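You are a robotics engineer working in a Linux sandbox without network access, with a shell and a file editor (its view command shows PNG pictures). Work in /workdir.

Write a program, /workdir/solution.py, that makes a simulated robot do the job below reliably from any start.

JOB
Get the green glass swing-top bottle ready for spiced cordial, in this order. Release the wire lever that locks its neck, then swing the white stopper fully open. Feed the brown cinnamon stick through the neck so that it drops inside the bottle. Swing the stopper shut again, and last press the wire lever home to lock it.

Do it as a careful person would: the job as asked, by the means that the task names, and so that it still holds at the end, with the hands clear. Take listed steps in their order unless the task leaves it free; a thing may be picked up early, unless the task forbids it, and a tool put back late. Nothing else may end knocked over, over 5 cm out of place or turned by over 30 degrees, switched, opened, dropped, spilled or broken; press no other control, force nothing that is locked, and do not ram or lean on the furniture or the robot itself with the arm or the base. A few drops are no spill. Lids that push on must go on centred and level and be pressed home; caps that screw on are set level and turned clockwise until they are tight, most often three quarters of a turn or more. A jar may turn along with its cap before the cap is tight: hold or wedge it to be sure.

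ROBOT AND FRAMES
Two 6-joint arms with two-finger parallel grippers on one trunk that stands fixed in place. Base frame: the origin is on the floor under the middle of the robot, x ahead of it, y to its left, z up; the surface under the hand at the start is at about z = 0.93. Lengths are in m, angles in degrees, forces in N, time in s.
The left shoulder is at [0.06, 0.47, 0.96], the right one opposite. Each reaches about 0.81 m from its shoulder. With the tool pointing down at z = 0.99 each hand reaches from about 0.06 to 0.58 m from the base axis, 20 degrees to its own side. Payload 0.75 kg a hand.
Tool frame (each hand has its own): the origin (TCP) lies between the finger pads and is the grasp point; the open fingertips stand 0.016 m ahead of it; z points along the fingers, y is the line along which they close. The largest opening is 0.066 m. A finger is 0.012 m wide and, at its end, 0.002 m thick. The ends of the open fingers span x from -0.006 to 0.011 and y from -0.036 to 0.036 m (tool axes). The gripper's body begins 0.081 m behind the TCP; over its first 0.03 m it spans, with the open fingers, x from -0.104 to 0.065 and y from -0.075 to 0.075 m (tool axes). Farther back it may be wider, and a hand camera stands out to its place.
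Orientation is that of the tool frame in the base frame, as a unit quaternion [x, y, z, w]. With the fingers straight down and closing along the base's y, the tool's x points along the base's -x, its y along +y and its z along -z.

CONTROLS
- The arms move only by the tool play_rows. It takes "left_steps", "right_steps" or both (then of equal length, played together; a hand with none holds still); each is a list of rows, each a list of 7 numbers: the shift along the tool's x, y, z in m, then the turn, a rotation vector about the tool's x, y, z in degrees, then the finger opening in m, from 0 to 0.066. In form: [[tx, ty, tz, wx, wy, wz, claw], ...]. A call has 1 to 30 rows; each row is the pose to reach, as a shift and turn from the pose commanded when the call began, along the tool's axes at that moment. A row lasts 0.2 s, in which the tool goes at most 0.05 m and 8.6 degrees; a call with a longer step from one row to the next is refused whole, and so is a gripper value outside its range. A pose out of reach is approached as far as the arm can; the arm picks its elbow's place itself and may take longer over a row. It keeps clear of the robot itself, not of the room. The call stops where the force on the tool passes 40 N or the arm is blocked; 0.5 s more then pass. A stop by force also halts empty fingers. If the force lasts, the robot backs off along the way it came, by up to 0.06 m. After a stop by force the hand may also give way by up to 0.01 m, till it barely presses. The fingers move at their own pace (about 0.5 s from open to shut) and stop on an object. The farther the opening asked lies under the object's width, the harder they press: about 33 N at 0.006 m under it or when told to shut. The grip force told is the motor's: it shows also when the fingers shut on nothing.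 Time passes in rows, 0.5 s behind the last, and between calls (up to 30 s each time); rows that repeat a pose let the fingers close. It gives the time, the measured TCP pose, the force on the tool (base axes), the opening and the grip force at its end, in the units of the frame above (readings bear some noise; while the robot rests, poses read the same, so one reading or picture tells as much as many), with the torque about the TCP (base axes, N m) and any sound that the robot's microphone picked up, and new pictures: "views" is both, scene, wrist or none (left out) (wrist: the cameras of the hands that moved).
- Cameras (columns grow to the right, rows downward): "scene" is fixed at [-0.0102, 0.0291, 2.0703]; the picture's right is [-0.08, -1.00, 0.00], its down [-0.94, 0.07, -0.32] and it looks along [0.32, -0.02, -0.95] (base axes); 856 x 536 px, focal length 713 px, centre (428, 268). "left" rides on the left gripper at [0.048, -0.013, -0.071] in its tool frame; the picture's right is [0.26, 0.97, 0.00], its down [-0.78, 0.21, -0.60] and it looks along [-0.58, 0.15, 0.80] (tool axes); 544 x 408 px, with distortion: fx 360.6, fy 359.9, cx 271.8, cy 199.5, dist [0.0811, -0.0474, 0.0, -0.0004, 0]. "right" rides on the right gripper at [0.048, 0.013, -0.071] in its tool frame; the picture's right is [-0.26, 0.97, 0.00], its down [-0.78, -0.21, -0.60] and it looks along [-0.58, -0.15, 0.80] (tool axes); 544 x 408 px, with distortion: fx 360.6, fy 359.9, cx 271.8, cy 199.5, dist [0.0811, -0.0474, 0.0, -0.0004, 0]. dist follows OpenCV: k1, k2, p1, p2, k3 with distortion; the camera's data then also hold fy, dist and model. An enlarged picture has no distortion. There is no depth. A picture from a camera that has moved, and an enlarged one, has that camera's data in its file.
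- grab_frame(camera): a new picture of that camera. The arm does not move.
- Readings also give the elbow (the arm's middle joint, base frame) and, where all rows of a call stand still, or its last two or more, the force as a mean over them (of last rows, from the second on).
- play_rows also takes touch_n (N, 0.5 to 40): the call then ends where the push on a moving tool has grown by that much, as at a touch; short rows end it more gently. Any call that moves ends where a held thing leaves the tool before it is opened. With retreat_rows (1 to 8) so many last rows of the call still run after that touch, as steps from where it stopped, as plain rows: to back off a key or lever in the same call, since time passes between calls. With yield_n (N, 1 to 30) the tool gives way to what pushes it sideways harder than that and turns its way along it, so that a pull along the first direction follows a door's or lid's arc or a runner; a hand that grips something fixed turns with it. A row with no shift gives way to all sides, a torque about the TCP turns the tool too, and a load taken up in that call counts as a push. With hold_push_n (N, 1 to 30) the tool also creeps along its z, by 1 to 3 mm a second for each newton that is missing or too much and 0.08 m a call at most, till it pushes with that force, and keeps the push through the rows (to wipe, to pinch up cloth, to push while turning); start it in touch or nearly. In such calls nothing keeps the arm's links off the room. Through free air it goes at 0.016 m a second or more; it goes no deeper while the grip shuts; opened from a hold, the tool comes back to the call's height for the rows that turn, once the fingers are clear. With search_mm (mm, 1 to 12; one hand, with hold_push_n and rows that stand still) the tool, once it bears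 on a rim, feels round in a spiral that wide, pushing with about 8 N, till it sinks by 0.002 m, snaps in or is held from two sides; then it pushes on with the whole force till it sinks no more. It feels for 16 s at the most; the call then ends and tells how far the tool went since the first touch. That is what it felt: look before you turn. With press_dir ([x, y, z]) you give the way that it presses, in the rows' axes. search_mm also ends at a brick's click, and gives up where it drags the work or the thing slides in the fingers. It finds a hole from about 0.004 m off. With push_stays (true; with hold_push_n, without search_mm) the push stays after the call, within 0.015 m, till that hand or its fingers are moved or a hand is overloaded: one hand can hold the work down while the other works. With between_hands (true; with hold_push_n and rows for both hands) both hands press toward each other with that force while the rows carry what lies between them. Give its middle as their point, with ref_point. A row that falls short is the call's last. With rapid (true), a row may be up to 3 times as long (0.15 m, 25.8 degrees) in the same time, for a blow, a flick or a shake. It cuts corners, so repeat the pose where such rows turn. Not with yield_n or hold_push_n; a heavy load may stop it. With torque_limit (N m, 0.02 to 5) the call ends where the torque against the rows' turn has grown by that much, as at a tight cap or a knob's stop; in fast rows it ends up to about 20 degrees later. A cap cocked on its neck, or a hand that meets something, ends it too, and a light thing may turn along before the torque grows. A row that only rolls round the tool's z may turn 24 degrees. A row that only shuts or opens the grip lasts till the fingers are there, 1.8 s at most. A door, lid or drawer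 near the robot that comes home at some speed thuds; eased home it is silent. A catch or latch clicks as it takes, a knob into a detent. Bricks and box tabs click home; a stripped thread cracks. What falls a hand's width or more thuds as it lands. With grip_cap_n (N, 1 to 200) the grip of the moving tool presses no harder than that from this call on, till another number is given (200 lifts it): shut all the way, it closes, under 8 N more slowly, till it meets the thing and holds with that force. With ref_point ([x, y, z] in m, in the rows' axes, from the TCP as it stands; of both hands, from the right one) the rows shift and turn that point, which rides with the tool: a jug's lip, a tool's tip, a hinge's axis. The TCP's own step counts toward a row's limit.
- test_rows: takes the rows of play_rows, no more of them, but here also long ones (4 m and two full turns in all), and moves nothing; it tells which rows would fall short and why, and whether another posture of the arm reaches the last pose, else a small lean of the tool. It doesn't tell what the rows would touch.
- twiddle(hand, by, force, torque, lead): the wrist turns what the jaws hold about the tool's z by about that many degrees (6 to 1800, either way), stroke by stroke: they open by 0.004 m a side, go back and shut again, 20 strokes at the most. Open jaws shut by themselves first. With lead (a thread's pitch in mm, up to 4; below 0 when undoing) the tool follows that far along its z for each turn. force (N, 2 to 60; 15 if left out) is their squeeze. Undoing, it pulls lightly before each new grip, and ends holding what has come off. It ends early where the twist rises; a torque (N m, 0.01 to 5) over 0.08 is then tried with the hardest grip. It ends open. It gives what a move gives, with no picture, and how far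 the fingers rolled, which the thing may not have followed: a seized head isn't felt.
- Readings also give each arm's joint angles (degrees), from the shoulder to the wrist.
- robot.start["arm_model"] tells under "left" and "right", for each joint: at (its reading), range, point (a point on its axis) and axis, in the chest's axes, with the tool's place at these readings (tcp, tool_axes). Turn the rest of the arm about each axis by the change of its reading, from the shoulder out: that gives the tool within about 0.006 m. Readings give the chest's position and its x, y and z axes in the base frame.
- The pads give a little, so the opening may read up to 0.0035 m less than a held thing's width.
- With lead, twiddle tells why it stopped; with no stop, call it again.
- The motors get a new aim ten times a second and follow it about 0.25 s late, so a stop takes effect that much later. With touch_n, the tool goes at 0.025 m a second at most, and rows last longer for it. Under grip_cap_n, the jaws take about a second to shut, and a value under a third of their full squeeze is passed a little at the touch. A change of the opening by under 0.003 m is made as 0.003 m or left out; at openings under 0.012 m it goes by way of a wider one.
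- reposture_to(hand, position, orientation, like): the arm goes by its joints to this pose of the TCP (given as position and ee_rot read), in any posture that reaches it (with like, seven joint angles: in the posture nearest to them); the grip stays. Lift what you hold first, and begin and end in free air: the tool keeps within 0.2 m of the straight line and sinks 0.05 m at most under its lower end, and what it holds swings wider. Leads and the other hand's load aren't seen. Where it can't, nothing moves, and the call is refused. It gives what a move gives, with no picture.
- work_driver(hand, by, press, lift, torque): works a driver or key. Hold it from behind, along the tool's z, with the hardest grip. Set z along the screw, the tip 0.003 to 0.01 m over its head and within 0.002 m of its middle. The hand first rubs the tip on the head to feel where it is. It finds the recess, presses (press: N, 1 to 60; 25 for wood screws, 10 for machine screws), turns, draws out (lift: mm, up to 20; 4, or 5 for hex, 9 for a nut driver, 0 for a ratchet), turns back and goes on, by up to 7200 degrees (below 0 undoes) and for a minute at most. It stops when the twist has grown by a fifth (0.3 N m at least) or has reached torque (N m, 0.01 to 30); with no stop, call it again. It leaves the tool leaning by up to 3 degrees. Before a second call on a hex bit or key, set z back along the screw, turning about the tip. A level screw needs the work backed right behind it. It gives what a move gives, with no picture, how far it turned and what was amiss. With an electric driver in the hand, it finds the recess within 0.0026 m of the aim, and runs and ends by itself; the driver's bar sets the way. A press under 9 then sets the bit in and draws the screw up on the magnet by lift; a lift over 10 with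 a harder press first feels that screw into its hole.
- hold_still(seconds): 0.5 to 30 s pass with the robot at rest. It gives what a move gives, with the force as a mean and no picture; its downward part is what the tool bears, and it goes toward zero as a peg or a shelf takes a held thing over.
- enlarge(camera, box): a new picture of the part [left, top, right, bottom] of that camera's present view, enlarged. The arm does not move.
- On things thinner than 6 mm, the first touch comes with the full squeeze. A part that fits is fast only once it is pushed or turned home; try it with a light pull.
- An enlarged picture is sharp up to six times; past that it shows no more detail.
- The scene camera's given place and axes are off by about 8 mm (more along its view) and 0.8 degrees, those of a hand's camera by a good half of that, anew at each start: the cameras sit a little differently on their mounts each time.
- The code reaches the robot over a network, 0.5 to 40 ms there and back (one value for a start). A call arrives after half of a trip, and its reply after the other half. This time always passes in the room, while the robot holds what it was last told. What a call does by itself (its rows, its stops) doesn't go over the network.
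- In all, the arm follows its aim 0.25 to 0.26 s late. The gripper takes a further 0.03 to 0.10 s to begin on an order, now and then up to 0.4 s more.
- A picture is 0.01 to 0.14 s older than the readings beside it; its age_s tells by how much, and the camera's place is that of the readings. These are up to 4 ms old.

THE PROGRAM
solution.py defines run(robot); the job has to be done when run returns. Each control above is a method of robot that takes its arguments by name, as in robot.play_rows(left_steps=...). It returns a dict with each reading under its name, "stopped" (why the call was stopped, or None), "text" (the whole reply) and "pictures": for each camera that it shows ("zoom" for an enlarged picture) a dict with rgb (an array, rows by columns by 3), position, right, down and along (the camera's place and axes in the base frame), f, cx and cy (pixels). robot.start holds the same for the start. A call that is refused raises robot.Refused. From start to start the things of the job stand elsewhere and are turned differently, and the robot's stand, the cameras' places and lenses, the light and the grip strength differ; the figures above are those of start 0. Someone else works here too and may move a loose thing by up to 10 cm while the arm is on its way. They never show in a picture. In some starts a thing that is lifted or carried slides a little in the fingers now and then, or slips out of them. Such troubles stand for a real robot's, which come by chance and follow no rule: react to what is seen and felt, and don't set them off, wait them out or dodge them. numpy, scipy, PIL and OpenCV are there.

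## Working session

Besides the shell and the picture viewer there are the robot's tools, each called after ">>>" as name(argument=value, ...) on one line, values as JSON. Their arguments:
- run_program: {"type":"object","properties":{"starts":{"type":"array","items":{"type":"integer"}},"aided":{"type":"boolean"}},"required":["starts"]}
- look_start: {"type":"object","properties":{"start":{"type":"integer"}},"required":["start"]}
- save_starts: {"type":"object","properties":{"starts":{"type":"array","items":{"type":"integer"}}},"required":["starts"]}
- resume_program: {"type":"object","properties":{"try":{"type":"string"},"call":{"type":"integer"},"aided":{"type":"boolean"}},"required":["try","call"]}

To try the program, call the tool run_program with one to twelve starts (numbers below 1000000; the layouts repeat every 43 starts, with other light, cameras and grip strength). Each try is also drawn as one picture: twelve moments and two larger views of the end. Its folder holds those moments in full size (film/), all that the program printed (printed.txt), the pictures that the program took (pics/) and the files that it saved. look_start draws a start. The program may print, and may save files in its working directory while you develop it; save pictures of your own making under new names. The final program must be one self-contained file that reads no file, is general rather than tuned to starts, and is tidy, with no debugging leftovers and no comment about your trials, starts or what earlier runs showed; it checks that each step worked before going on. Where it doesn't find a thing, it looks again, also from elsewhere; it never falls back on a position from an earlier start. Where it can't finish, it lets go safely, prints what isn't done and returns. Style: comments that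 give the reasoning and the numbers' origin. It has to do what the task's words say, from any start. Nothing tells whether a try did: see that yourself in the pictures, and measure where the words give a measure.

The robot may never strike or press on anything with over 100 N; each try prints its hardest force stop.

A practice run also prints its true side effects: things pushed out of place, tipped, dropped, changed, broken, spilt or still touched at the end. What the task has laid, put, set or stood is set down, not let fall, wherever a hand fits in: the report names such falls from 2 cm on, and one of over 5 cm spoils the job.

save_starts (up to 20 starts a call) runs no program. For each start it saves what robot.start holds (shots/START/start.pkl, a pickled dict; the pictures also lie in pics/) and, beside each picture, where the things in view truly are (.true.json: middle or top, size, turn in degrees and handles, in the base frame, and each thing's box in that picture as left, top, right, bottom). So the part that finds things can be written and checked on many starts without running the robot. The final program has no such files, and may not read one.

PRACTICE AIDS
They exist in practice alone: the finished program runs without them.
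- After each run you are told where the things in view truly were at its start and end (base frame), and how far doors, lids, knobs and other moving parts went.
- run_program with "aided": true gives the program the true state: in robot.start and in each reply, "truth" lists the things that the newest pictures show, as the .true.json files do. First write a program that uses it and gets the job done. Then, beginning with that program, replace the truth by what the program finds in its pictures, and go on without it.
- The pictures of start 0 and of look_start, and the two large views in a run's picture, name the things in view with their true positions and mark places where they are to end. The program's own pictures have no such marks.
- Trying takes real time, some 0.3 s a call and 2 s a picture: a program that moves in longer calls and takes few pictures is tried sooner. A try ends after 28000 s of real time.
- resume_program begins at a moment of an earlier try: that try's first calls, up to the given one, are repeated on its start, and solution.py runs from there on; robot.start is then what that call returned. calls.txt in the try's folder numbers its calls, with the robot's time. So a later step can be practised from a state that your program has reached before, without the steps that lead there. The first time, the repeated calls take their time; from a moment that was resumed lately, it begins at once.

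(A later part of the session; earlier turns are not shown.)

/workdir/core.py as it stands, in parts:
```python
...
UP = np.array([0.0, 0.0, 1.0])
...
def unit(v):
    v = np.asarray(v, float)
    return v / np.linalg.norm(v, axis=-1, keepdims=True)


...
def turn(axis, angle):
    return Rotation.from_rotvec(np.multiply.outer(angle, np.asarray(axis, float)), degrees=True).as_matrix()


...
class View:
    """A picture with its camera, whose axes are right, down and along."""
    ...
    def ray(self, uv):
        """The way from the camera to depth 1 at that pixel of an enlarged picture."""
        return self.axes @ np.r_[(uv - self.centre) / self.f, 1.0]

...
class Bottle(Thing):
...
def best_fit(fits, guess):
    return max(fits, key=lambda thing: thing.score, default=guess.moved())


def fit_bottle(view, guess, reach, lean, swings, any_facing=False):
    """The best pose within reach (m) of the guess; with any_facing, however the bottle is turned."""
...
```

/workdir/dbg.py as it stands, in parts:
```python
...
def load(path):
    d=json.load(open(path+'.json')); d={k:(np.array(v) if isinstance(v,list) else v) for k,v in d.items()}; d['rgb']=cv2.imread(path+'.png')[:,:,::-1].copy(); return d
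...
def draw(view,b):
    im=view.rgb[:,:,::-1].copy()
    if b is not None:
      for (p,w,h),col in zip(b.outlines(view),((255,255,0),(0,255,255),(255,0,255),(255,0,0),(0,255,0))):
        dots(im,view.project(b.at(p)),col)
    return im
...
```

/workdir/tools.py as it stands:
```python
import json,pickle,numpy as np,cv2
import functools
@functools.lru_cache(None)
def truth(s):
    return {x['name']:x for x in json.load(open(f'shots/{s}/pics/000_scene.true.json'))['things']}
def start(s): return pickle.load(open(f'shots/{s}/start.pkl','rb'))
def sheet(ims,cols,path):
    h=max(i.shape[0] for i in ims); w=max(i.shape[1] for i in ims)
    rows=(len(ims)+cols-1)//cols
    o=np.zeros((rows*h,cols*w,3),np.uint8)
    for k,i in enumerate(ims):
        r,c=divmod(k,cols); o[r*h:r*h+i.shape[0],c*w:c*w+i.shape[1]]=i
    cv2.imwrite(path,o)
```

```bash
cd /workdir; cat src/2_bottle.py
```

```text
# ---------------------------------------------------------------- models

# The bottle, measured in enlarged pictures from several sides. Its origin is the middle of the seated
# gasket; x points to the lever's side and z up. Profiles are (radius, height).
MOUTH_Z = COUNTER_Z + 0.2065
GLASS_PROFILE = np.array([[14.0, -2.0], [13.2, -24.0], [33.6, -89.2], [33.6, -150.0]]) * MM
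CAP_PROFILE = np.array([[11.9, 0.8], [11.1, 11.2], [10.3, 12.8], [8.4, 14.2], [3.0, 15.4]]) * MM
GASKET_RADIUS, GASKET_HALF, WIRE_HALF = 12.2 * MM, 0.7 * MM, 0.8 * MM
LEVER_WIRE = np.array([[1.0, 15.9, -17.3], [14.4, 15.1, -26.5], [27.0, 6.7, -40.9],
                       [27.0, -6.7, -40.9], [14.4, -15.1, -26.5], [1.0, -15.9, -17.3]]) * MM
BAIL_WIRE = np.array([[-12.0, 17.2, -17.2], [0.0, 16.8, 9.7], [0.0, -16.8, 9.7], [-12.0, -17.2, -17.2]]) * MM
LEVER_HINGE, STOPPER_HINGE = np.array([0.0, 0.0, -17.0]) * MM, np.array([-17.0, 0.0, -2.5]) * MM
HINGE_AXIS = np.array([0.0, -1.0, 0.0])
LEVER_OPEN, STOPPER_OPEN = 60.0, 130.0
# The stick is a bar with rounded edges; x runs along it and z is up as it lies.
STICK_HALF, STICK_ROUNDING = np.array([35.0, 4.5, 4.0]) * MM, 2.6 * MM
STICK_END = STICK_HALF * [1, 0, 0]


def swung(points, hinge, angle):
    """Points of the lever or the stopper (bottle's axes) once it has opened by angle."""
    return (np.asarray(points) - hinge) @ turn(HINGE_AXIS, angle).T + hinge


def silhouette(points, eye, spacing):
    """The outline of a convex body's points as seen from eye, clockwise in the picture."""
    flat = unit(points - eye) @ circle(unit(points.mean(0) - eye), 4)[:2].T
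    hull = points[cv2.convexHull(flat.astype(np.float32), returnPoints=False)[:, 0]]
    return along(np.vstack([hull, hull[:1]]), spacing)


class Thing:
    """A pose, the angles of its hinges, and how well it fitted a picture (0 to 1).

    A kind of thing gives features(view), an image of several channels, and outlines(view): for each of
    its parts the points that should show, the features wanted there, and the hinge they ride on."""

    hinges = ()
    # Under this much outline (about so many millimetres) a fit means little, and its score is marked down.
    least_outline = 120.0

    def __init__(self, origin, axes, angles=(0.0, 0.0)):
        self.origin, self.axes, self.angles = origin, axes, np.array(angles[:len(self.hinges)], float)
        self.score = 0.0

    @property
    def facing(self):
        return heading(self.axes[:, 0])

    def at(self, point):
        return self.origin + np.asarray(point) @ self.axes.T

    def moved(self, shift=0.0, spin=np.eye(3), about=None):
        about = self.origin if about is None else about
        return type(self)(about + spin @ (self.origin - about) + shift, spin @ self.axes, self.angles)

    def in_picture(self, view, points, runs):
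        """The points that show; at each the edge to expect, the way inward, and how much of it shows."""
        uv = view.project(self.at(points))
        keep = view.shows(uv)
        run = (view.project(self.at(points + runs * MM)) - uv)[keep] / view.scale(self.origin)
        length = np.linalg.norm(run, axis=1, keepdims=True) + 1e-6
        x, y = (run / length).T
        return points[keep], np.stack([y * y - x * x, -2 * x * y], 1), np.stack([-y, x], 1), np.minimum(length, 1)


class Stick(Thing):
    corners = np.stack(np.meshgrid(*[[-1, 1]] * 3), -1).reshape(-1, 3) * (STICK_HALF - STICK_ROUNDING)
    # How far a guess may be out: in its lean in the picture, and in its turns about its own axes.
    lean, turns = 5.0, (3.0, 2.0, 4.0)

    def features(self, view):
        """Edges next to something red, and the way in which the picture gets redder.

        Shadows and fingers have edges too, but no colour."""
        rgb, px = blur(view.rgb, 0.7), view.scale(self.origin)
        red = np.maximum(redness(rgb), 0)
        near_red = np.minimum(cv2.dilate(blur(red, 1.0), np.ones((2 * int(1.5 * px) + 1,) * 2)) / 0.25, 1)
        slope = np.stack(gradient(blur(red, 0.4 * px + 0.5)), -1)
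        slope /= np.linalg.norm(slope, axis=-1, keepdims=True) + 0.02 / px
        return np.dstack([edges(rgb) * near_red[..., None], slope]) * view.clear[..., None]

    def outlines(self, view):
        eye = (view.position - self.origin) @ self.axes
        skin = np.vstack([c + STICK_ROUNDING * circle(unit(c - eye), 16) for c in self.corners])
        points, edge, inward, share = self.in_picture(view, *silhouette(skin, eye, MM))
        return [(points, np.hstack([edge, inward]) * share, None)]

    def stands_out(self, view):
        """Whether it is redder than both its sides and both its ends: a true one is by 0.13 and more.

        A streak in the wood or the brown edge of something larger goes on past an end, and gives under 0.05."""
        def red_of(xs, ys):
            return np.median(sample(red, view.project(self.at(np.array(list(itertools.product(xs, ys, [0]))) * MM))))

        red = redness(blur(view.rgb, 1.0))
        middle, body, beyond = np.arange(-2, 3, 2), np.arange(-28, 29, 4), np.arange(46, 53, 3)
        around = [red_of(body, middle + 12), red_of(body, middle - 12), red_of(beyond, middle), red_of(-beyond, middle)]
        return red_of(body, middle) - max(around) > 0.08


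class HeldStick(Stick):
    """Between the flat pads it is free only to swing about y, and it may be seen end on."""

    lean, turns, least_outline = 0.0, (1.0, 3.0, 0.4), 80.0


class Bottle(Thing):
    hinges = (LEVER_HINGE, STOPPER_HINGE)

    @property
    def base(self):
        return self.at(UP * (COUNTER_Z - MOUTH_Z))

    @property
    def lever(self):
        return self.angles[0]

    @property
    def stopper(self):
        return self.angles[1]

    def features(self, view):
        """Edges, and what is redder than its surroundings."""
        rgb = blur(view.rgb, 0.7)
        red = np.clip((redness(rgb) - 0.15) / 0.3, 0, 1)
        return np.dstack([edges(rgb), red - blur(red, 3 * view.scale(self.origin))]) * view.clear[..., None]

    def outlines(self, view):
        eye = (view.position - self.origin) @ self.axes
        eye_on_cap = swung(eye, STOPPER_HINGE, -self.stopper)
        parts = []

        def add(points, runs, hinge, edge_weight, red_weight=0.0):
            points, edge, _, share = self.in_picture(view, points, runs)
            parts.append((points, np.hstack([edge * edge_weight * share, red_weight * share]), hinge))

        for (points, runs), hinge in ((glass_outline(eye, self.stopper > 60), None),
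                                      (wire_outline(swung(LEVER_WIRE, LEVER_HINGE, self.lever), eye), 0),
                                      (wire_outline(swung(BAIL_WIRE, STOPPER_HINGE, self.stopper), eye), 1)):
            free = ~behind_cap(swung(points, STOPPER_HINGE, -self.stopper), eye_on_cap)
            add(points[free], runs[free], hinge, 1.0)
        # The white cap and the red of its gasket are the surest marks, so they weigh more.
        for (points, runs), weights in zip(stopper_outlines(eye_on_cap), ((1.5, 0.0), (1.0, 0.0), (0.0, 1.5))):
            add(swung(points, STOPPER_HINGE, self.stopper), swung(runs, 0, self.stopper), 1, *weights)
        return [part for part in parts if len(part[0])]


def behind_cap(points, eye):
    """Which points the cap hides from eye (the cap's axes)."""
    path = points[:, None] + unit(eye - points)[:, None] * np.arange(0, 70, 2)[:, None] * MM
    inside = flat_distance(path, 0) < CAP_PROFILE[0, 0]
    return (inside & (path[..., 2] > -MM) & (path[..., 2] < CAP_PROFILE[-2, 1])).any(1)


def stopper_outlines(eye):
    """From eye (the cap's axes): the cap's silhouette above the gasket, the gasket's rims, and its red band."""
    out = circle(UP, 56)
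    points, runs = silhouette(np.vstack([out * r + UP * z for r, z in CAP_PROFILE]), eye, 1.2 * MM)
    on_gasket = points + (eye - points) * (points[:, 2] / (points[:, 2] - eye[2]))[:, None]
    keep = (points[:, 2] > 2 * MM) & ((eye[2] > 0) | (flat_distance(on_gasket, 0) > GASKET_RADIUS + 0.5 * MM))
    rim, round_rim = out * GASKET_RADIUS, np.cross(UP, out)
    lower, upper, near = rim - UP * GASKET_HALF, rim + UP * GASKET_HALF, ((eye - rim) * out).sum(1) > 0
    low, high = near | (eye[2] < 0), near | (~behind_cap(upper, eye) & (eye[2] > 0))
    red = np.where(near[:, None], rim, upper) - out * 0.3 * MM
    return ((points[keep], runs[keep]),
            (np.vstack([lower[low], upper[high]]), np.vstack([round_rim[low], round_rim[high]])),
            (red[high], round_rim[high]))


def glass_outline(eye, is_open):
    """The sides of neck, shoulder and body that have a silhouette from eye, and the lip of the open mouth."""
    out = circle(UP, 44 * is_open)
    lines = [(out * GLASS_PROFILE[0, 0] + UP * GLASS_PROFILE[0, 1], np.cross(UP, out))]
    for (r0, z0), (r1, z1) in zip(GLASS_PROFILE, GLASS_PROFILE[1:]):
        cosine = (r0 + (r1 - r0) * (eye[2] - z0) / (z1 - z0)) / flat_distance(eye, 0)
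        for side in (-1, 1) if abs(cosine) < 0.9 else ():
            out = level(heading(eye) + side * np.degrees(np.arccos(cosine)))
            lines.append(along([out * r0 + UP * z0, out * r1 + UP * z1], 2 * MM))
    return tuple(np.vstack(v) for v in zip(*lines))


def wire_outline(corners, eye):
    """Both edges of a wire, where it is not seen end on."""
    points, runs = along(corners, 2 * MM)
    side = np.cross(runs, unit(points - eye))
    keep = np.linalg.norm(side, axis=1) > 0.3
    side = unit(side[keep]) * WIRE_HALF
    return np.vstack([points[keep] + side, points[keep] - side]), np.vstack([runs[keep]] * 2)


# ---------------------------------------------------------------- fitting

def scores(view, field, thing, parts, origins, axes, swings):
    """How well the thing's outlines lie on the picture in each of many nearby poses."""
    total = np.zeros(len(origins))
    for points, wanted, hinge in parts:
        pivot = np.zeros(3) if hinge is None else thing.hinges[hinge]
        spin = axes if hinge is None else axes @ turn(HINGE_AXIS, swings[:, hinge])
        uv = view.project((origins + axes @ pivot)[:, None] + (points - pivot) @ spin.transpose(0, 2, 1))
        total += look_up(field, uv).reshape(len(origins), -1) @ wanted.ravel() if len(points) else 0.0
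    return total


def refine(view, field, first, shifts, turns, swings=()):
    """Cross-entropy search for the best pose, on less and less blurred features.

    How far it may be from the first: shifts (three vectors), turns about its own axes, swings of its hinges."""
    rng, count = np.random.default_rng(0), 6 + len(swings)
    mean, cover, thing = np.zeros(count), np.eye(count), first

    def poses(x):
        axes = first.axes @ Rotation.from_rotvec(x[:, 3:6] * turns, degrees=True).as_matrix()
        return first.origin + x[:, :3] @ shifts, axes, first.angles + x[:, 6:] * swings

    for width, rounds in ((0.8, 5), (0.4, 5), (0.2, 7)):
        blurred, parts = blur(field, max(width * view.scale(first.origin), 0.6)), thing.outlines(view)
        for _ in range(rounds):
            x = mean + rng.standard_normal((300, count)) @ np.linalg.cholesky(cover + 0.02 ** 2 * np.eye(count)).T
            origins, axes, angles = poses(x)
            score = scores(view, blurred, thing, parts, origins, axes, angles - thing.angles) - 0.5 * (x ** 2).sum(1)
            best = x[np.argsort(-score)[:30]]
            cover = 0.35 * cover + 0.65 * (best - mean).T @ (best - mean) / len(best)
            mean = best.mean(0)
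        thing = type(first)(*(v[0] for v in poses(mean[None])))
    thing.score = rate(view, blurred, thing)
    return thing


def rate(view, field, thing):
    parts = thing.outlines(view)
    most = sum(np.linalg.norm(half, axis=1).sum() for _, wanted, _ in parts for half in np.hsplit(wanted, [2]))
    score = scores(view, field, thing, parts, thing.origin[None], thing.axes[None], np.zeros((1, 2)))[0]
    return score / max(most, thing.least_outline)


def sight_shifts(view, point, across, deep):
    """Two shifts across the line of sight and one along it."""
    sight = unit(point - view.position)
    return np.vstack([circle(sight, 4)[:2] * across, sight * deep])


def scan(view, field, guess, reach, lean):
    """Slide the outlines over the picture at several distances and leans; gives the best few poses."""
    px, middle, sight = view.scale(guess.origin), view.project(guess.origin), guess.origin - view.position
    # At 1.3 pixels a millimetre, with a margin: the thing's origin may lie outside the picture.
    shrink, half, margin = min(1.0, 1.3 / px), 90, 40
    small = blur(cv2.resize(field, None, fx=shrink, fy=shrink, interpolation=cv2.INTER_AREA), 0.8)
    small = np.pad(small, [(margin, margin)] * 2 + [(0, 0)])
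    at = (np.stack(np.indices(small.shape[:2])[::-1], -1) - margin + 0.5) / shrink - 0.5
    parts = guess.outlines(view.boundless())
    points, wanted = (np.vstack([part[k] for part in parts]) for k in (0, 1))
    near = np.linalg.norm(points, axis=1) < 65 * MM
    # Distances go in steps of 5 %, which move the farthest wire by about its own width.
    most = min(0.7 * reach / view.depth(guess.origin), 0.35)
    tried, maps = [], []
    for stretch in np.linspace(-most, most, 2 * int(most / 0.05 + 0.8) + 1) if most > 0.03 else (0.0,):
        for roll in (-lean, 0, lean) if lean > 2.5 else (0,):
            tried.append(guess.moved(sight * stretch, turn(unit(sight), roll)))
            uv = (view.project(tried[-1].at(points[near])) - middle) * shrink + half
            uv = np.round(uv).astype(int).clip(0, 2 * half)
            stencil = np.zeros((2 * half + 1, 2 * half + 1, field.shape[2]), np.float32)
            np.add.at(stencil, (uv[:, 1], uv[:, 0]), wanted[near])
            maps.append(sum(cv2.filter2D(small[..., k], -1, stencil[..., k], borderType=cv2.BORDER_CONSTANT)
                            for k in range(field.shape[2])))
    score = np.where(np.linalg.norm(at - middle, axis=-1) < reach / MM * px, np.max(maps, 0), -np.inf)
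    found, best = [], score.max()
    while len(found) < 3 and score.max() > max(0.75 * best, 0):
        k = np.unravel_index(score.argmax(), score.shape)
        pose = tried[np.argmax([m[k] for m in maps])]
        found.append(pose.moved(view.position + view.ray(at[k]) * view.depth(pose.origin) - pose.origin))
        found[-1].score = score[k]
        score[np.linalg.norm(at - at[k], axis=-1) < 3 * px] = -np.inf
    return found


def best_fit(fits, guess):
    return max(fits, key=lambda thing: thing.score, default=guess.moved())


def fit_bottle(view, guess, reach, lean, swings, any_facing=False):
    """The best pose within reach (m) of the guess; with any_facing, however the bottle is turned."""
    field = guess.features(view)
    spread = sight_shifts(view, guess.origin, 1.2 * MM, min(0.4 * reach, 5 * MM)), (lean, lean, 3.0), swings
    # Shut, all but the wires is round, so the scan finds the place even where the facing is wrong.
    spins = range(0, 360, 30) if any_facing and guess.stopper > 30 else [0]
    poses = [pose for spin in spins for pose in scan(view, field, guess.moved(spin=turn(UP, spin)), reach, lean)]
    fits = [refine(view, field, pose, *spread) for pose in sorted(poses, key=lambda pose: -pose.score)[:4]]
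    if any_facing and fits:
        bottle, blurred = best_fit(fits, guess), blur(field, 0.8 * view.scale(guess.origin))
        turned = [bottle.moved(spin=turn(bottle.axes[:, 2], angle)) for angle in range(0, 360, 5)]
        score = np.array([rate(view, blurred, pose) for pose in turned])
        score[(score < np.roll(score, 1)) | (score < np.roll(score, -1))] = -np.inf
        fits += [refine(view, field, turned[k], *spread) for k in np.argsort(-score)[:4]]
    return best_fit(fits, guess)


def fit_stick(view, guess, reach):
    """The best pose of the stick within reach (m) of the guess."""
    field, shifts = guess.features(view), sight_shifts(view, guess.origin, 1.5 * MM, 6 * MM)
    poses = scan(view, field, guess, reach, guess.lean)
    return best_fit([refine(view, field, pose, shifts, guess.turns) for pose in poses], guess)
```

```bash
cd /workdir; cat dbg.py; cat dev_solution.py; ls runs | tail -40
```

```text
from core import *
import core
from tools import *
import pickle,os,glob,sys
np.set_printoptions(precision=4, suppress=True, linewidth=160)
def load(path):
    d=json.load(open(path+'.json')); d={k:(np.array(v) if isinstance(v,list) else v) for k,v in d.items()}; d['rgb']=cv2.imread(path+'.png')[:,:,::-1].copy(); return d
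def dots(im,uv,col=(0,255,0)):
    for p in np.reshape(uv,(-1,2)):
        if np.all(np.abs(p)<5000): cv2.circle(im,tuple(np.round(p).astype(int)),1,col,-1)
def things(t):
    if isinstance(t,dict): t=t.get('things',t)
    return {x['name']:x for x in t} if t else {}
def tr(t,short=0):
    T=things(t);o=''
    for k,n in (('apple bottle wire lever','lever'),('apple bottle stopper','stopper')):
        if k in T: o+=f" {n[0].upper()}{T[k]['now']:.0f}"
    for k in ('apple bottle','cinnamon stick')[:2-short]:
        if k in T: o+=f" {(np.array(T[k]['centre'])*1000).round().astype(int)} y{wrap(T[k]['yaw']-90):.0f} t{T[k]['tilt']}"
    return o
CNT=[0];TAPE=[None]
def save(im,name):
    CNT[0]+=1;cv2.imwrite(f'v{CNT[0]:02d}_{name}.png',im)
def scene(robot,c,half=0.06):
    v=View(enlarge(robot,'scene',View(robot.start['pictures']['scene']),c,half));save(cv2.resize(v.rgb[:,:,::-1],(544,340)),'scene');print('scene',tr(robot.last_truth));return v
def show(run,cols=4,first=0,last=None,scale=0.75,pick=None):
    f=sorted(glob.glob(f'runs/{run}*/v*.png'),key=lambda x:int(x.split('/v')[-1].split('_')[0]))
    f=[x for x in f if int(x.split('/v')[-1].split('_')[0]) in pick] if pick else f[first:last];ims=[]
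    for x in f:
        im=cv2.resize(cv2.imread(x),None,fx=scale,fy=scale,interpolation=cv2.INTER_AREA);cv2.putText(im,x.split('/')[-1][:-4],(4,16),0,0.55,(0,255,255),2);ims.append(im)
    sheet(ims,cols,'tmp/a.png')
def draw(view,b):
    im=view.rgb[:,:,::-1].copy()
    if b is not None:
      for (p,w,h),col in zip(b.outlines(view),((255,255,0),(0,255,255),(255,0,255),(255,0,0),(0,255,0))):
        dots(im,view.project(b.at(p)),col)
    return im
def bs(b):
    return f"{(b.origin*1000).round().astype(int)} tilt {np.degrees(b.axes[:2,2]).round(1)} psi {b.facing:.0f}"+(f" L{b.lever:.0f} S{b.stopper:.0f}" if b.hinges else '')+f" ={b.score:.2f}"
def tape(run):
    f=open(glob.glob(f'/workdir/runs/{run}*/tape.pkl')[0],'rb');items=[]
    try:
        while True: items.append(pickle.load(f))
    except EOFError: pass
    return items
class Tape:
    """records replies; when resumed, replays those of the run named in tmp/resume.txt"""
    def __init__(self,robot):
        self.r=robot;self.Refused=robot.Refused;self.queue=[];self.n=0;self.last_truth=None
        self.start=robot.start;TAPE[0]=self
        self.f=open('tape.pkl','wb')
        if robot.start['time']>0:
            opts=[(l.split(),tape(l.split()[0]+'/../'+l.split()[0])) for l in open('/workdir/tmp/resume.txt') if l.strip()]
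            (name,call),items=min(opts,key=lambda o:abs(o[1][int(o[0][1])][1]['time']-robot.start['time']))
            self.start=items[0];self.queue=items[1:int(call)+1]
            self.out=sys.stdout;sys.stdout=open(os.devnull,'w')
        pickle.dump(self.start,self.f);self.f.flush();self.last_truth=self.start.get('truth')
    def __getattr__(self,name):
        def call(**kw):
            if self.queue:
                n,rep=self.queue.pop(0)
                if not self.queue: sys.stdout=self.out;print('-- live from call',self.n+2)
                if n!=name: sys.stdout=self.out;raise SystemExit(f'tape mismatch {n} {name} {self.n}')
            else: rep=getattr(self.r,name)(**kw)
            self.n+=1;pickle.dump((name,rep),self.f);self.f.flush()
            if rep.get('truth'): self.last_truth=rep['truth']
            if rep.get('stopped') or rep.get('heard'): log('STOP' if rep.get('stopped') else 'heard',rep.get('stopped') or '',rep.get('heard') or '')
            return rep
        return call
def log(*a):
    open('log.txt','a').write(' '.join(str(x) for x in (f'#{TAPE[0].n}',*a))+'\n')
def note(view,n,guess,extra=()):
    T=TAPE[0];t=things(T.last_truth)
    pickle.dump((view,guess,extra,t,n),open(f'look{CNT[0]+1:02d}.pkl','wb'))
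    save(cv2.resize(draw(view,n),(544,408 if view.size[0]==544 else 340)),'b' if n.hinges else 's')
    log(f'v{CNT[0]}','d',((n.origin-guess.origin)*1000).round().astype(int),bs(n),'|',tr(T.last_truth,1) if n.hinges else tr({'things':[t['cinnamon stick']]}) if 'cinnamon stick' in t else '')
def hook():
    best=core.best_fit;last={};depth=[0]
    def wrap_fit(name):
        f=getattr(core,name)
        def g(v,b,*a,**k):
            depth[0]+=1
            try: n=f(v,b,*a,**k)
            finally: depth[0]-=1
            if last.get('group') is None: note(v,n,b,(a,k))
            else: last['group'].append((n,v,b,(a,k)))
            return n
        setattr(core,name,g)
    wrap_fit('fit_bottle');wrap_fit('fit_stick')
    def grouped(name):
        f=getattr(Job,name)
        def g(self,*a,**k):
            last['group']=G=[];r=None
            try:
                r=f(self,*a,**k);return r
            finally:
                last['group']=None
                for kind in (Bottle,Stick):
                    H=[x for x in G if isinstance(x[0],kind)]
                    if H and not (name=='sight_from_above' and kind is Bottle and G[0][0].score>0.3):
                        n,v,b,e=max(H,key=lambda x:x[0].score);note(v,n,b,e)
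                if name=='sight_carried':
                    h=self.holder;log('   base',None if r is None else (r@turn(UP,heading(h.axes[:,2]))*1000).round()[:2],'gap',h.gap,'dz',round((h.bottle.origin[2]-self.lifted.bottle.origin[2])*1000),'hand',round((h.p[2]-self.lifted.p[2])*1000))
                if name in('sight_held','sight_from_above') and G and self.right.gap>0.005:
                    r=self.stick_end()
                    T=things(TAPE[0].last_truth);rel=((np.array(T['cinnamon stick']['centre'])-T['apple bottle']['centre']-UP*0.104)*1000).round() if 'cinnamon stick' in T and 'apple bottle' in T else ''
                    log('   held',(self.held.origin*1000).round(1),self.held.axes[:,0].round(2),'out',round(stick_out(self.held)*1000,1),'end',(r*1000).round(1),'mid',((self.right.point(self.held.origin)-self.right.bottle.origin)*1000).round(),rel,'b=%.2f'%G[0][0].score)
        setattr(Job,name,g)
    grouped('sight_carried');grouped('sight');grouped('sight_held');grouped('sight_from_above')
    follow=Arm.follow
    def logged(h,*a,**k):
        try: follow(h,*a,**k)
        finally: open('moves.txt','a').write(f"#{TAPE[0].n} {h.name[0]} p={h.p} e={((h.p-h.pose_at(h.goal)[0])*1000).round(1)} gap={h.gap} q={h.q.round(0)} sag={h.sag.round(1)} {k}\n")
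    Arm.follow=logged
    for n in [n for n in vars(Job) if n[0]!='_' and n not in('sight','let_go','sight_held','sight_stick','overviews','scene_overview','stick_in','approach','withdraw','steady','set_down','over_stick','back_off','in_hand','keep_held','stick_end','sight_from_above','feed_depth','stick_behind_glass','carrier','recover','slid','sight_carried')]:
        def wrapit(f,n):
            def g(self,*a,**k):
                log(n,*[np.round(x,3) if isinstance(x,(float,np.ndarray)) else getattr(x,'name','') for x in a])
                try: return f(self,*a,**k)
                except Trouble as e: log('TROUBLE',n,e);raise
            return g
        setattr(Job,n,wrapit(getattr(Job,n),n))
def mix(items,cols=4,scale=0.75):
    ims=[]
    for run,ns in items:
        for n in ns:
            x=glob.glob(f'runs/{run}/v{n:02d}_*.png')[0];im=cv2.resize(cv2.imread(x),None,fx=scale,fy=scale,interpolation=cv2.INTER_AREA);cv2.putText(im,f'{run[-7:]} v{n}',(4,16),0,0.55,(0,255,255),2);ims.append(im)
    sheet(ims,cols,'tmp/a.png')

def legacy(names):
    """while the tape replays, these Job methods are those of core_old.py"""
    import core_old,types
    Job.slid=core_old.Job.slid if hasattr(core_old.Job,'slid') else None
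    for n in names:
        def mk(new,old):
            old=types.FunctionType(old.__code__,core.__dict__,n,old.__defaults__)
            return lambda self,*a,**k:(old if TAPE[0].queue else new)(self,*a,**k)
        setattr(Job,n,mk(getattr(Job,n),getattr(core_old.Job,n)))
def pics(run,names,cols=4,scale=0.7):
    ims=[]
    for n in names:
        x=glob.glob(f'runs/{run}/pics/{n:03d}_*.png')[0];im=cv2.resize(cv2.imread(x),(int(544*scale),int(408*scale)),interpolation=cv2.INTER_AREA);cv2.putText(im,x.split('/')[-1][:-4],(4,16),0,0.55,(0,255,255),2);ims.append(im)
    sheet(ims,cols,'tmp/a.png')
import sys
sys.path.insert(0,'/workdir')
from dbg import *
def run(robot):
    robot=Tape(robot);hook()
    core.run(robot)
029_start34
029_start35
029_start36
029_start5
030_start101
030_start102
030_start104
030_start105
030_start14
030_start36
030_start57
030_start60
030_start79
030_start80
030_start91
030_start98
031_start105
031_start110
031_start111
031_start112
031_start113
031_start115
031_start117
031_start118
031_start124
031_start14
031_start80
031_start91
032_start1000
032_start1001
032_start1002
032_start1003
032_start1004
032_start1005
032_start1006
032_start1007
032_start1008
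032_start1009
032_start1010
032_start1011
```

```bash
cd /workdir; cp solution.py old/core_032.py; cp dev_solution.py solution.py
```

```text
(no output)
```

>>> run_program(starts=[1005,1006,1008], aided=true)

```text
start 1005: the program ran to its end; ended at 486 s after 302 calls; force stops 0; side effects: none; picture: runs/033_start1005/film.png
truly, at the start (base frame, m): apple bottle wire lever middle [0.369, 0.012, 1.107], turned to -0.0 degrees (shut 0.0, open 60.0); apple bottle stopper middle [0.385, 0.006, 1.142], turned to -0.0 degrees (shut 0.0, open 130.0); cinnamon stick middle [0.451, -0.047, 0.934], turned 0.0 degrees; apple bottle middle [0.384, 0.006, 1.032], turned -112.0 degrees; pistachio middle [0.653, 0.485, 0.942], turned -120.0 degrees; pistachio middle [0.653, 0.509, 0.942], turned -100.0 degrees; pistachio middle [0.663, 0.497, 0.941], turned -86.0 degrees; pistachio middle [0.669, 0.474, 0.942], turned -68.0 degrees; pistachio middle [0.667, 0.527, 0.942], turned 174.0 degrees; pistachio middle [0.676, 0.484, 0.941], turned -33.0 degrees; pistachio middle [0.674, 0.516, 0.941], turned -148.0 degrees; grey bowl middle [0.685, 0.497, 0.962], turned 0.0 degrees; pistachio middle [0.684, 0.469, 0.942], turned 30.0 degrees; pistachio middle [0.686, 0.497, 0.941], turned 92.0 degrees; pistachio middle [0.685, 0.531, 0.943], turned 116.0 degrees; grounds cup middle [0.686, -0.45, 0.967], turned -90.0 degrees
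truly, at the end (base frame, m): apple bottle wire lever middle [0.368, 0.011, 1.107], turned to -0.0 degrees (shut 0.0, open 60.0); apple bottle stopper middle [0.384, 0.004, 1.142], turned to -0.0 degrees (shut 0.0, open 130.0); cinnamon stick middle [0.397, 0.02, 0.969], turned 35.0 degrees; apple bottle middle [0.383, 0.005, 1.032], turned -112.0 degrees; coffee mill crank middle [0.71, -0.506, 1.119], turned to -0.0 degrees (shut 0.0, open 360.0); pistachio middle [0.653, 0.485, 0.942], turned -120.0 degrees; pistachio middle [0.653, 0.509, 0.942], turned -100.0 degrees; pistachio middle [0.663, 0.497, 0.941], turned -86.0 degrees; pistachio middle [0.669, 0.474, 0.942], turned -68.0 degrees; pistachio middle [0.667, 0.527, 0.942], turned 174.0 degrees; pistachio middle [0.676, 0.484, 0.941], turned -33.0 degrees; pistachio middle [0.674, 0.516, 0.941], turned -148.0 degrees; grey bowl middle [0.685, 0.497, 0.962], turned 0.0 degrees; pistachio middle [0.684, 0.469, 0.942], turned 30.0 degrees; pistachio middle [0.686, 0.497, 0.941], turned 92.0 degrees; grounds cup middle [0.686, -0.45, 0.967], turned -90.0 degrees
truly, parts that move: apple bottle wire lever turns from 0 (shut) to 60 (open) degrees: -0 at the start, -0 to 60 on the way, -0 at the end; apple bottle stopper turns from 0 (shut) to 130 (open) degrees: -0 at the start, -0 to 130 on the way, -0 at the end; drawer unit top drawer slides from 0 (shut) to 400 (open) mm: 0 at the start, 0 to 0 on the way, 0 at the end; coffee mill crank turns from 0 (shut) to 360 (open) degrees: -0 at the start, -0 to -0 on the way, -0 at the end; baking cabinet top drawer slides from 0 (shut) to 400 (open) mm: 0 at the start, 0 to 0 on the way, 0 at the end; drawer unit third drawer slides from 0 (shut) to 400 (open)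 mm: 0 at the start, 0 to 0 on the way, 0 at the end
Done.

start 1006: the program ran to its end; ended at 383 s after 246 calls; force stops 0; side effects: none; picture: runs/033_start1006/film.png
truly, at the start (base frame, m): apple bottle wire lever middle [0.641, 0.132, 1.107], turned to -0.0 degrees (shut 0.0, open 60.0); apple bottle stopper middle [0.624, 0.127, 1.142], turned to -0.0 degrees (shut 0.0, open 130.0); cinnamon stick middle [0.476, -0.239, 0.934], turned -39.0 degrees; apple bottle middle [0.625, 0.127, 1.032], turned 108.0 degrees; pistachio middle [0.653, 0.485, 0.942], turned -120.0 degrees; pistachio middle [0.653, 0.509, 0.942], turned -100.0 degrees; pistachio middle [0.663, 0.497, 0.941], turned -86.0 degrees; pistachio middle [0.669, 0.474, 0.942], turned -68.0 degrees; pistachio middle [0.667, 0.527, 0.942], turned 174.0 degrees; pistachio middle [0.676, 0.484, 0.941], turned -33.0 degrees; pistachio middle [0.674, 0.516, 0.941], turned -148.0 degrees; grey bowl middle [0.685, 0.497, 0.962], turned 0.0 degrees; pistachio middle [0.684, 0.469, 0.942], turned 30.0 degrees; pistachio middle [0.686, 0.497, 0.941], turned 92.0 degrees; pistachio middle [0.685, 0.531, 0.943], turned 116.0 degrees; grounds cup middle [0.686, -0.45, 0.967], turned -90.0 degrees
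truly, at the end (base frame, m): apple bottle wire lever middle [0.648, 0.136, 1.107], turned to -0.0 degrees (shut 0.0, open 60.0); apple bottle stopper middle [0.631, 0.131, 1.142], turned to -0.0 degrees (shut 0.0, open 130.0); cinnamon stick middle [0.632, 0.134, 0.962], turned 158.0 degrees; apple bottle middle [0.632, 0.131, 1.032], turned 106.0 degrees; pistachio middle [0.653, 0.485, 0.942], turned -120.0 degrees; pistachio middle [0.653, 0.509, 0.942], turned -100.0 degrees; pistachio middle [0.663, 0.497, 0.941], turned -86.0 degrees; pistachio middle [0.669, 0.474, 0.942], turned -68.0 degrees; pistachio middle [0.667, 0.527, 0.942], turned 174.0 degrees; pistachio middle [0.676, 0.484, 0.941], turned -33.0 degrees; pistachio middle [0.674, 0.516, 0.941], turned -148.0 degrees; grey bowl middle [0.685, 0.497, 0.962], turned 0.0 degrees; pistachio middle [0.684, 0.469, 0.942], turned 30.0 degrees; pistachio middle [0.686, 0.497, 0.941], turned 92.0 degrees; pistachio middle [0.685, 0.531, 0.943], turned 116.0 degrees; grounds cup middle [0.686, -0.45, 0.967], turned -90.0 degrees
truly, parts that move: apple bottle wire lever turns from 0 (shut) to 60 (open) degrees: -0 at the start, -0 to 60 on the way, -0 at the end; apple bottle stopper turns from 0 (shut) to 130 (open) degrees: -0 at the start, -0 to 130 on the way, -0 at the end; drawer unit top drawer slides from 0 (shut) to 400 (open) mm: 0 at the start, 0 to 0 on the way, 0 at the end; coffee mill crank turns from 0 (shut) to 360 (open) degrees: -0 at the start, -0 to -0 on the way, -0 at the end; baking cabinet top drawer slides from 0 (shut) to 400 (open) mm: 0 at the start, 0 to 0 on the way, 0 at the end
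Done.

start 1008: the program ran to its end; ended at 533 s after 356 calls; force stops 0; side effects: none; picture: runs/033_start1008/film.png
truly, at the start (base frame, m): apple bottle wire lever middle [0.425, -0.003, 1.107], turned to -0.0 degrees (shut 0.0, open 60.0); apple bottle stopper middle [0.428, -0.02, 1.142], turned to -0.0 degrees (shut 0.0, open 130.0); cinnamon stick middle [0.373, -0.118, 0.934], turned -49.0 degrees; apple bottle middle [0.428, -0.019, 1.032], turned -170.0 degrees; pistachio middle [0.617, 0.427, 0.942], turned 174.0 degrees; pistachio middle [0.613, 0.397, 0.941], turned -86.0 degrees; dip bowl middle [0.605, 0.595, 0.96], turned 0.0 degrees; pistachio middle [0.624, 0.416, 0.941], turned -148.0 degrees; pistachio middle [0.619, 0.374, 0.942], turned -68.0 degrees; grey bowl middle [0.635, 0.397, 0.962], turned 0.0 degrees; pistachio middle [0.635, 0.431, 0.943], turned 116.0 degrees; pistachio middle [0.626, 0.384, 0.941], turned -33.0 degrees; pistachio middle [0.636, 0.397, 0.941], turned 92.0 degrees; pistachio middle [0.643, 0.41, 0.941], turned 145.0 degrees; grounds cup middle [0.636, -0.55, 0.967], turned -90.0 degrees; coffee mill middle [0.66, -0.55, 1.011], turned -90.0 degrees
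truly, at the end (base frame, m): apple bottle wire lever middle [0.435, -0.005, 1.107], turned to -0.0 degrees (shut 0.0, open 60.0); apple bottle stopper middle [0.438, -0.022, 1.142], turned to -0.0 degrees (shut 0.0, open 130.0); cinnamon stick middle [0.426, -0.023, 0.968], turned 106.0 degrees; apple bottle middle [0.438, -0.022, 1.032], turned -170.0 degrees; pistachio middle [0.617, 0.427, 0.942], turned 174.0 degrees; pistachio middle [0.613, 0.397, 0.941], turned -86.0 degrees; dip bowl middle [0.605, 0.595, 0.96], turned 0.0 degrees; pistachio middle [0.624, 0.416, 0.941], turned -148.0 degrees; pistachio middle [0.619, 0.374, 0.942], turned -68.0 degrees; grey bowl middle [0.635, 0.397, 0.962], turned 0.0 degrees; pistachio middle [0.635, 0.431, 0.943], turned 116.0 degrees; pistachio middle [0.626, 0.384, 0.941], turned -33.0 degrees; pistachio middle [0.636, 0.397, 0.941], turned 92.0 degrees; grounds cup middle [0.636, -0.55, 0.967], turned -90.0 degrees; coffee mill middle [0.66, -0.55, 1.011], turned -90.0 degrees; pistachio middle [0.643, 0.41, 0.941], turned 145.0 degrees
truly, parts that move: apple bottle wire lever turns from 0 (shut) to 60 (open) degrees: -0 at the start, -0 to 60 on the way, -0 at the end; apple bottle stopper turns from 0 (shut) to 130 (open) degrees: -0 at the start, -0 to 130 on the way, -0 at the end; drawer unit top drawer slides from 0 (shut) to 400 (open) mm: 0 at the start, 0 to 0 on the way, 0 at the end; coffee mill crank turns from 0 (shut) to 360 (open) degrees: -0 at the start, -0 to -0 on the way, -0 at the end
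Could not drop the cinnamon stick into the bottle: the stick was not seen where it should be.
Done.
```

```bash
cd /workdir; cp core.py solution.py; cat runs/032_start1006/printed.txt; ls runs/032_start1006/pics | sed -n '540,560p'; cut -c1-170 runs/033_start1006/log.txt | grep -v "^#[0-9]* [a-z_]*$" | tail -22
```

```text
Could not put the bottle back: the lever has come open again.
Could not put the bottle back: the lever has come open again.
Could not put the bottle back: the lever has come open again.
Done.
#217 v65 d [-1 11  1] [ 449   35 1147] tilt [-1.3  0.7] psi -25 L-0 S-0 =0.42 |  L-0 S-0 [ 451   42 1050] y-24 t2
#217    base [2. 0.] gap 0.0521 dz 18 hand 18
#219 v66 d [ -1 -11   2] [ 472   44 1147] tilt [-1.3  0.2] psi -20 L-1 S-1 =0.37 |  L-0 S-0 [ 474   53 1051] y-19 t2
#219    base [1. 1.] gap 0.0521 dz 19 hand 19
#221 v67 d [8 5 2] [ 492   52 1147] tilt [-1.6 -0.2] psi -16 L-1 S-1 =0.36 |  L-0 S0 [ 496   63 1050] y-14 t3
#221    base [1. 2.] gap 0.0521 dz 19 hand 18
#223 v68 d [-1  0  1] [ 515   63 1144] tilt [-1.3 -0.2] psi -12 L-0 S-1 =0.36 |  L-0 S-0 [ 519   76 1047] y-9 t3
#223    base [1. 1.] gap 0.0521 dz 16 hand 16
#225 v69 d [ 7 -6  1] [ 535   70 1145] tilt [-2.3  0.3] psi -7 L1 S-2 =0.41 |  L-0 S-0 [ 541   84 1048] y-4 t3
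#225    base [4. 2.] gap 0.0521 dz 16 hand 17
#227 v70 d [ -1 -12   2] [ 558   80 1147] tilt [-2.  -0.5] psi -2 L-0 S-1 =0.40 |  L-0 S-0 [ 564   97 1048] y1 t3
#227    base [2. 3.] gap 0.0521 dz 18 hand 18
#229 v71 d [-1 10  2] [ 578   86 1145] tilt [-1.1 -0. ] psi 1 L0 S-1 =0.41 |  L-0 S-0 [ 583  105 1045] y6 t3
#229    base [1. 0.] gap 0.0521 dz 17 hand 16
#231 v72 d [ -1 -12   1] [ 600   96 1146] tilt [-1.5 -0.4] psi 6 L-0 S-0 =0.41 |  L-0 S-0 [ 605  118 1045] y11 t4
#231    base [2. 1.] gap 0.0521 dz 17 hand 17
#233 v73 d [ 9 -6  2] [ 622  104 1147] tilt [-1.7 -0.8] psi 10 L-0 S-0 =0.42 |  L-0 S-0 [ 626  128 1044] y16 t4
#233    base [2. 2.] gap 0.0521 dz 18 hand 18
#237 v74 d [  1 -12   3] [ 622  105 1137] tilt [-1.2 -0.5] psi 10 L-0 S0 =0.42 |  L-0 S-0 [ 626  128 1034] y16 t4
#237    base [1. 1.] gap 0.0518 dz 8 hand 7
#240 v75 d [ 7  4 -4] [ 633  111 1133] tilt [2.  1.3] psi 11 L2 S0 =0.42 |  L-0 S-0 [ 632  131 1032] y16 t0
#241 v76 d [-1  0 -1] [ 631  110 1132] tilt [ 0.3 -0.3] psi 11 L5 S0 =0.42 |  L-0 S-0 [ 632  131 1032] y16 t0
```

```bash
cd /workdir; cat src/1_base.py | sed -n 1,239p
```

```text
"""Unlock and open a swing-top bottle, drop a cinnamon stick into it, then shut and lock it again.

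Neither arm reaches the bottle from above, so both work on it from the side. The left hand stands the
bottle where the right one can get at its lever, and steadies it. The right hand works the lever and the
stopper and brings the stick. In the end the bottle is put back as it stood.

The arms' readings are off by more than the job allows, so each fine move is aimed with that hand's own
camera, by fitting an outline model of the bottle or the stick to its picture.
"""

import collections
import copy
import itertools

import cv2
import numpy as np
from scipy.ndimage import map_coordinates
from scipy.optimize import least_squares
from scipy.spatial.transform import Rotation

# Lengths are in metres and angles in degrees.
MM = 0.001
UP = np.array([0.0, 0.0, 1.0])
COUNTER_Z = 0.93
FULL_GAP = 0.066


class Trouble(Exception):
    """Something did not go as it should."""


class TooFar(Trouble):
    """An arm would have to stretch more than it can."""


# ---------------------------------------------------------------- geometry

def unit(v):
    v = np.asarray(v, float)
    return v / np.linalg.norm(v, axis=-1, keepdims=True)


def wrap(angle):
    return (angle + 180.0) % 360.0 - 180.0


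def turn(axis, angle):
    return Rotation.from_rotvec(np.multiply.outer(angle, np.asarray(axis, float)), degrees=True).as_matrix()


def heading(v):
    return float(np.degrees(np.arctan2(v[1], v[0])))


def rise(v):
    return float(np.degrees(np.arctan2(v[2], np.hypot(v[0], v[1]))))


def level(azimuth):
    return np.array([np.cos(np.radians(azimuth)), np.sin(np.radians(azimuth)), 0.0])


def flat_distance(a, b):
    return np.linalg.norm((a - b)[..., :2], axis=-1)


def onto(a, b):
    """The least turn that takes direction a to direction b."""
    return Rotation.align_vectors([b], [a])[0].as_matrix()


def tool_axes(azimuth, pitch, roll=0.0):
    """Fingers toward azimuth, pitched down by pitch; at roll 0 they close level, camera underneath."""
    z = level(azimuth) * np.cos(np.radians(pitch)) - UP * np.sin(np.radians(pitch))
    y = level(azimuth + 90)
    return np.column_stack([np.cross(y, z), y, z]) @ turn(UP, roll)


def circle(normal, count):
    """Unit vectors evenly spread round normal."""
    a = unit(np.cross(normal, [1.0, 0.0, 0.0] if abs(normal[2]) > 0.5 else UP))
    t = np.linspace(0, 2 * np.pi, count, endpoint=False)[:, None]
    return np.cos(t) * a + np.sin(t) * np.cross(normal, a)


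def along(corners, spacing):
    """Evenly spaced points on the line through these corners, and its direction at each."""
    length = np.r_[0, np.cumsum(np.linalg.norm(np.diff(corners, axis=0), axis=1))]
    t = np.arange(spacing / 2, length[-1], spacing)
    behind, points, ahead = (np.stack([np.interp(t + d, length, c) for c in np.transpose(corners)], 1)
                             for d in (-spacing / 2, 0, spacing / 2))
    return points, unit(ahead - behind)


# ---------------------------------------------------------------- pictures

def sample(image, uv):
    return map_coordinates(image, [uv[..., 1], uv[..., 0]], order=1, mode="nearest")


def look_up(image, uv):
    uv = uv.astype(np.float32)
    return cv2.remap(image, uv[..., 0], uv[..., 1], cv2.INTER_LINEAR, borderMode=cv2.BORDER_CONSTANT)


def blur(image, sigma):
    return cv2.GaussianBlur(np.asarray(image, np.float32), (0, 0), sigma)


def gradient(image):
    return cv2.Sobel(image, -1, 1, 0, scale=0.125), cv2.Sobel(image, -1, 0, 1, scale=0.125)


def redness(rgb):
    """About 0 for grey and green, 0.2 for the wood, 0.4 for cinnamon and 0.6 for the gasket, in any light."""
    return (rgb[..., 0] - np.maximum(rgb[..., 1], rgb[..., 2])) / (rgb[..., 0] + 15)


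def edges(rgb):
    """The edge's direction at each pixel as a doubled angle. Any clear edge has a length near 1,
    light on dark or dark on light, since glass and bright wire take their look from the room."""
    gx, gy = gradient(np.log(rgb + 20))
    xx, xy, yy = (gx * gx).sum(2), (gx * gy).sum(2), (gy * gy).sum(2)
    strength = np.sqrt(xx + yy)
    return np.stack([xx - yy, 2 * xy], -1) / ((strength + 1e-6) * (strength + 0.06))[..., None]


class View:
    """A picture with its camera, whose axes are right, down and along."""

    def __init__(self, pic, position=None, axes=None):
        self.rgb = pic["rgb"]
        self.position = np.asarray(pic["position"], float) if position is None else position
        self.axes = np.column_stack([pic["right"], pic["down"], pic["along"]]) if axes is None else axes
        self.f, self.centre = np.array([pic["f"], pic.get("fy", pic["f"])]), np.array([pic["cx"], pic["cy"]])
        self.dist = pic.get("dist")
        self.size = np.array(self.rgb.shape[1::-1])
        self.clear = np.ones(self.rgb.shape[:2], np.float32)

    def pixel(self, d):
        """Where a direction, in the camera's axes, falls in the picture."""
        xy = d[..., :2] / np.maximum(d[..., 2:], 1e-3)
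        if self.dist is not None:
            r2 = np.minimum((xy ** 2).sum(-1, keepdims=True), 1.5)
            xy = xy * (1 + r2 * (self.dist[0] + r2 * self.dist[1]))
        return self.centre + self.f * xy

    def project(self, points):
        return self.pixel((points - self.position) @ self.axes)

    def ray(self, uv):
        """The way from the camera to depth 1 at that pixel of an enlarged picture."""
        return self.axes @ np.r_[(uv - self.centre) / self.f, 1.0]

    def depth(self, point):
        return float((point - self.position) @ self.axes[:, 2])

    def scale(self, point):
        """Pixels a millimetre at that point."""
        return self.f[0] * MM / max(self.depth(point), 0.02)

    def on_plane(self, point, through, normal):
        """Where the line of sight through point meets that plane."""
        sight = point - self.position
        return self.position + sight * ((through - self.position) @ normal) / (sight @ normal)

    def hide(self, corners):
        """Mark the part of the picture that a convex body with these corners covers."""
        hull = cv2.convexHull(np.round(self.project(corners)).astype(np.int32))
        cv2.fillConvexPoly(self.clear, hull, 0.0)
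        cv2.polylines(self.clear, [hull], True, 0.0, int(2 * self.scale(corners[0])) + 1)

    def shows(self, uv):
        return sample(self.clear, uv) * np.all((uv >= 3) & (uv <= self.size - 4), -1) > 0.5

    def boundless(self):
        """The same camera with no edges to its picture and nothing in its way."""
        view = copy.copy(self)
        view.shows = lambda uv: np.ones(uv.shape[:-1], bool)
        return view


def enlarge(robot, camera, view, point, half):
    """A new picture of what lies within half (m) of point, or as near to that as the camera's field allows."""
    reach = np.clip(half / MM * view.scale(point) / view.size[1], 1 / 16, 1 / 2) * view.size
    middle = np.clip(view.project(point), reach, view.size - reach)
    box = [int(round(v)) for v in (*(middle - reach), *(middle + reach))]
    return robot.enlarge(camera=camera, box=box)["pictures"]["zoom"]


# ---------------------------------------------------------------- hand cameras

# A finger as the hand's camera sees it (tool axes, y from its pad): the four corners of its outline near
# the tip, measured in the cameras' pictures, and the same edges drawn on to where they leave the picture.
FINGER_OUTLINE = np.array([[12.5, 13.6, -10.0], [7.9, 0.4, 16.0], [-2.2, 0.0, 15.1], [-11.4, 2.6, -10.0]]) * MM
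FINGER_BODY = np.vstack([FINGER_OUTLINE, np.array([[18.7, 31.4, -45], [-24.2, 6.2, -45], [-24.2, 31.4, -45]]) * MM])
TIP = np.array([2.8, 0.0, 16.0]) * MM


def nominal_mount(side):
    """The camera's place and axes on the right (1) or left (-1) tool, from the robot's description."""
    ahead = unit([-0.5765, -0.153 * side, 0.8025])
    down = unit(np.cross(ahead, [-0.2565 * side, 0.9665, 0.0]))
    return np.array([0.048, 0.0125 * side, -0.071]), np.column_stack([np.cross(down, ahead), down, ahead])


def fit_mount(pic, side):
    """Where the camera really sits (it is some 4 mm off), from the dark open fingers against the counter.

    Gives the mount and the share of the fingers' outline that agrees with it."""
    view = View(pic)
    place, axes = nominal_mount(side)
    fingers = [along(((FINGER_OUTLINE + [0, FULL_GAP / 2, 0]) * [1, s, 1])[::-s], 2 * MM) for s in (-1, 1)]
    points, runs = (np.vstack(v) for v in zip(*fingers))

    def pixels(x, pts=points):
        return view.pixel((pts - place - x[:3] * MM) @ axes @ turn(x[3:], 1))

    x = np.zeros(6)
    out = unit(pixels(x, points + runs * MM) - pixels(x))[:, ::-1] * [1, -1]
    # First every shift within 16 mm, for the greatest step from dark to light across the outline.
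    steps = np.arange(-16.0, 16.1)
    shifts = np.stack(np.meshgrid(steps, steps, steps[::2]), -1).reshape(-1, 3) @ axes.T
    uv = view.pixel((points[::2] - place - shifts[:, None] * MM) @ axes)
    light = np.log(blur(view.rgb, 1.5).max(2) + 10)
    step = sample(light, uv + 3 * out[::2]) - sample(light, uv - 3 * out[::2])
    x[:3] = shifts[np.clip(step, -0.5, 0.5).mean(1).argmax()]
    # Then shift and turn (the mount's turn is off by about half a degree) onto the nearest edges.
    light = blur(view.rgb, 0.8).max(2)
    for reach in (7, 4, 2.5):
        line = pixels(x)[:, None] + out[:, None] * np.arange(-reach, reach + 0.01, 0.25)[:, None]
        step = sample(light, line + out[:, None]) - sample(light, line - out[:, None])
        edge, weight = line[np.arange(len(line)), step.argmax(1)], np.clip(step.max(1) / 15, 0, 1)
        fit = least_squares(lambda x: np.r_[weight * ((pixels(x) - edge) * out).sum(1), x[3:] / 0.5],
                            x, loss="soft_l1", f_scale=0.7)
        x = fit.x
    return (place + x[:3] * MM, axes @ turn(x[3:], 1)), np.mean((np.abs(fit.fun[:-3]) < 1.2) & (weight > 0.5))
```

```bash
cd /workdir; ls runs/032_start1006/pics/*.png | wc -l; ls runs/032_start1006/pics/ | grep -E "^(27[2-6]|43[2-6]|5[78][0-9]).*png"; tail -5 runs/032_start1006/calls.txt | cut -c1-200
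cat > tmp/lv.py <<'E'
from dbg import *
ims=[]
last=sorted(glob.glob('runs/032_start1006/pics/*zoom*.png'))[-2:]
files=[glob.glob(f'runs/032_start1006/pics/{n:03d}_*.png')[0] for n in (274,275,434,435,580,581)]+last
for f in files:
    v=View(load(f[:-4]))
    # place: where the middle ray meets
    c=v.size/2; r=v.ray(c); 
    best=None
    for d in (0.07,0.09,0.11):
        o=v.position+unit(r)*d+UP*0.018
        b=fit_bottle(v,Bottle(o,turn(UP,15)),0.04,4,(1,1))
        if best is None or b.score>best.score: best=b
    fits=[fit_bottle(v,Bottle(best.origin,best.axes,(a,0)),0.012,2,(8,1)) for a in (0,20,40,60)]
    k=fit_bottle(v,Bottle(best.origin,best.axes,(0,0)),0.012,2,(1,1))
    print(f.split('/')[-1],'known %.3f psi %.0f'%(k.score,k.facing),[(round(b.lever),round(b.facing),round(b.score,3)) for b in fits])
    ims.append(draw(v,best_fit(fits,k)))
sheet([cv2.resize(i,None,fx=.7,fy=.7) for i in ims],4,'tmp/a.png')
E
PYTHONPATH=. python tmp/lv.py
```

```text
239
274_zoom.png
275_zoom.png
434_zoom.png
435_zoom.png
570_zoom.png
572_zoom.png
577_zoom.png
580_zoom.png
581_zoom.png
586_scene.png
587_zoom.png
588_zoom.png
672 994.4 s enlarge
673 997.7 s play_rows
674 1002.2 s play_rows
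675 1005.4 s reposture_to
676 1007.5 s play_rowsTraceback (most recent call last):
  File "/workdir/tmp/lv.py", line 1, in <module>
    from dbg import *
  File "/workdir/dbg.py", line 1, in <module>
    from core import *
  File "/workdir/core.py", line 15, in <module>
    import cv2
ModuleNotFoundError: No module named 'cv2'
```

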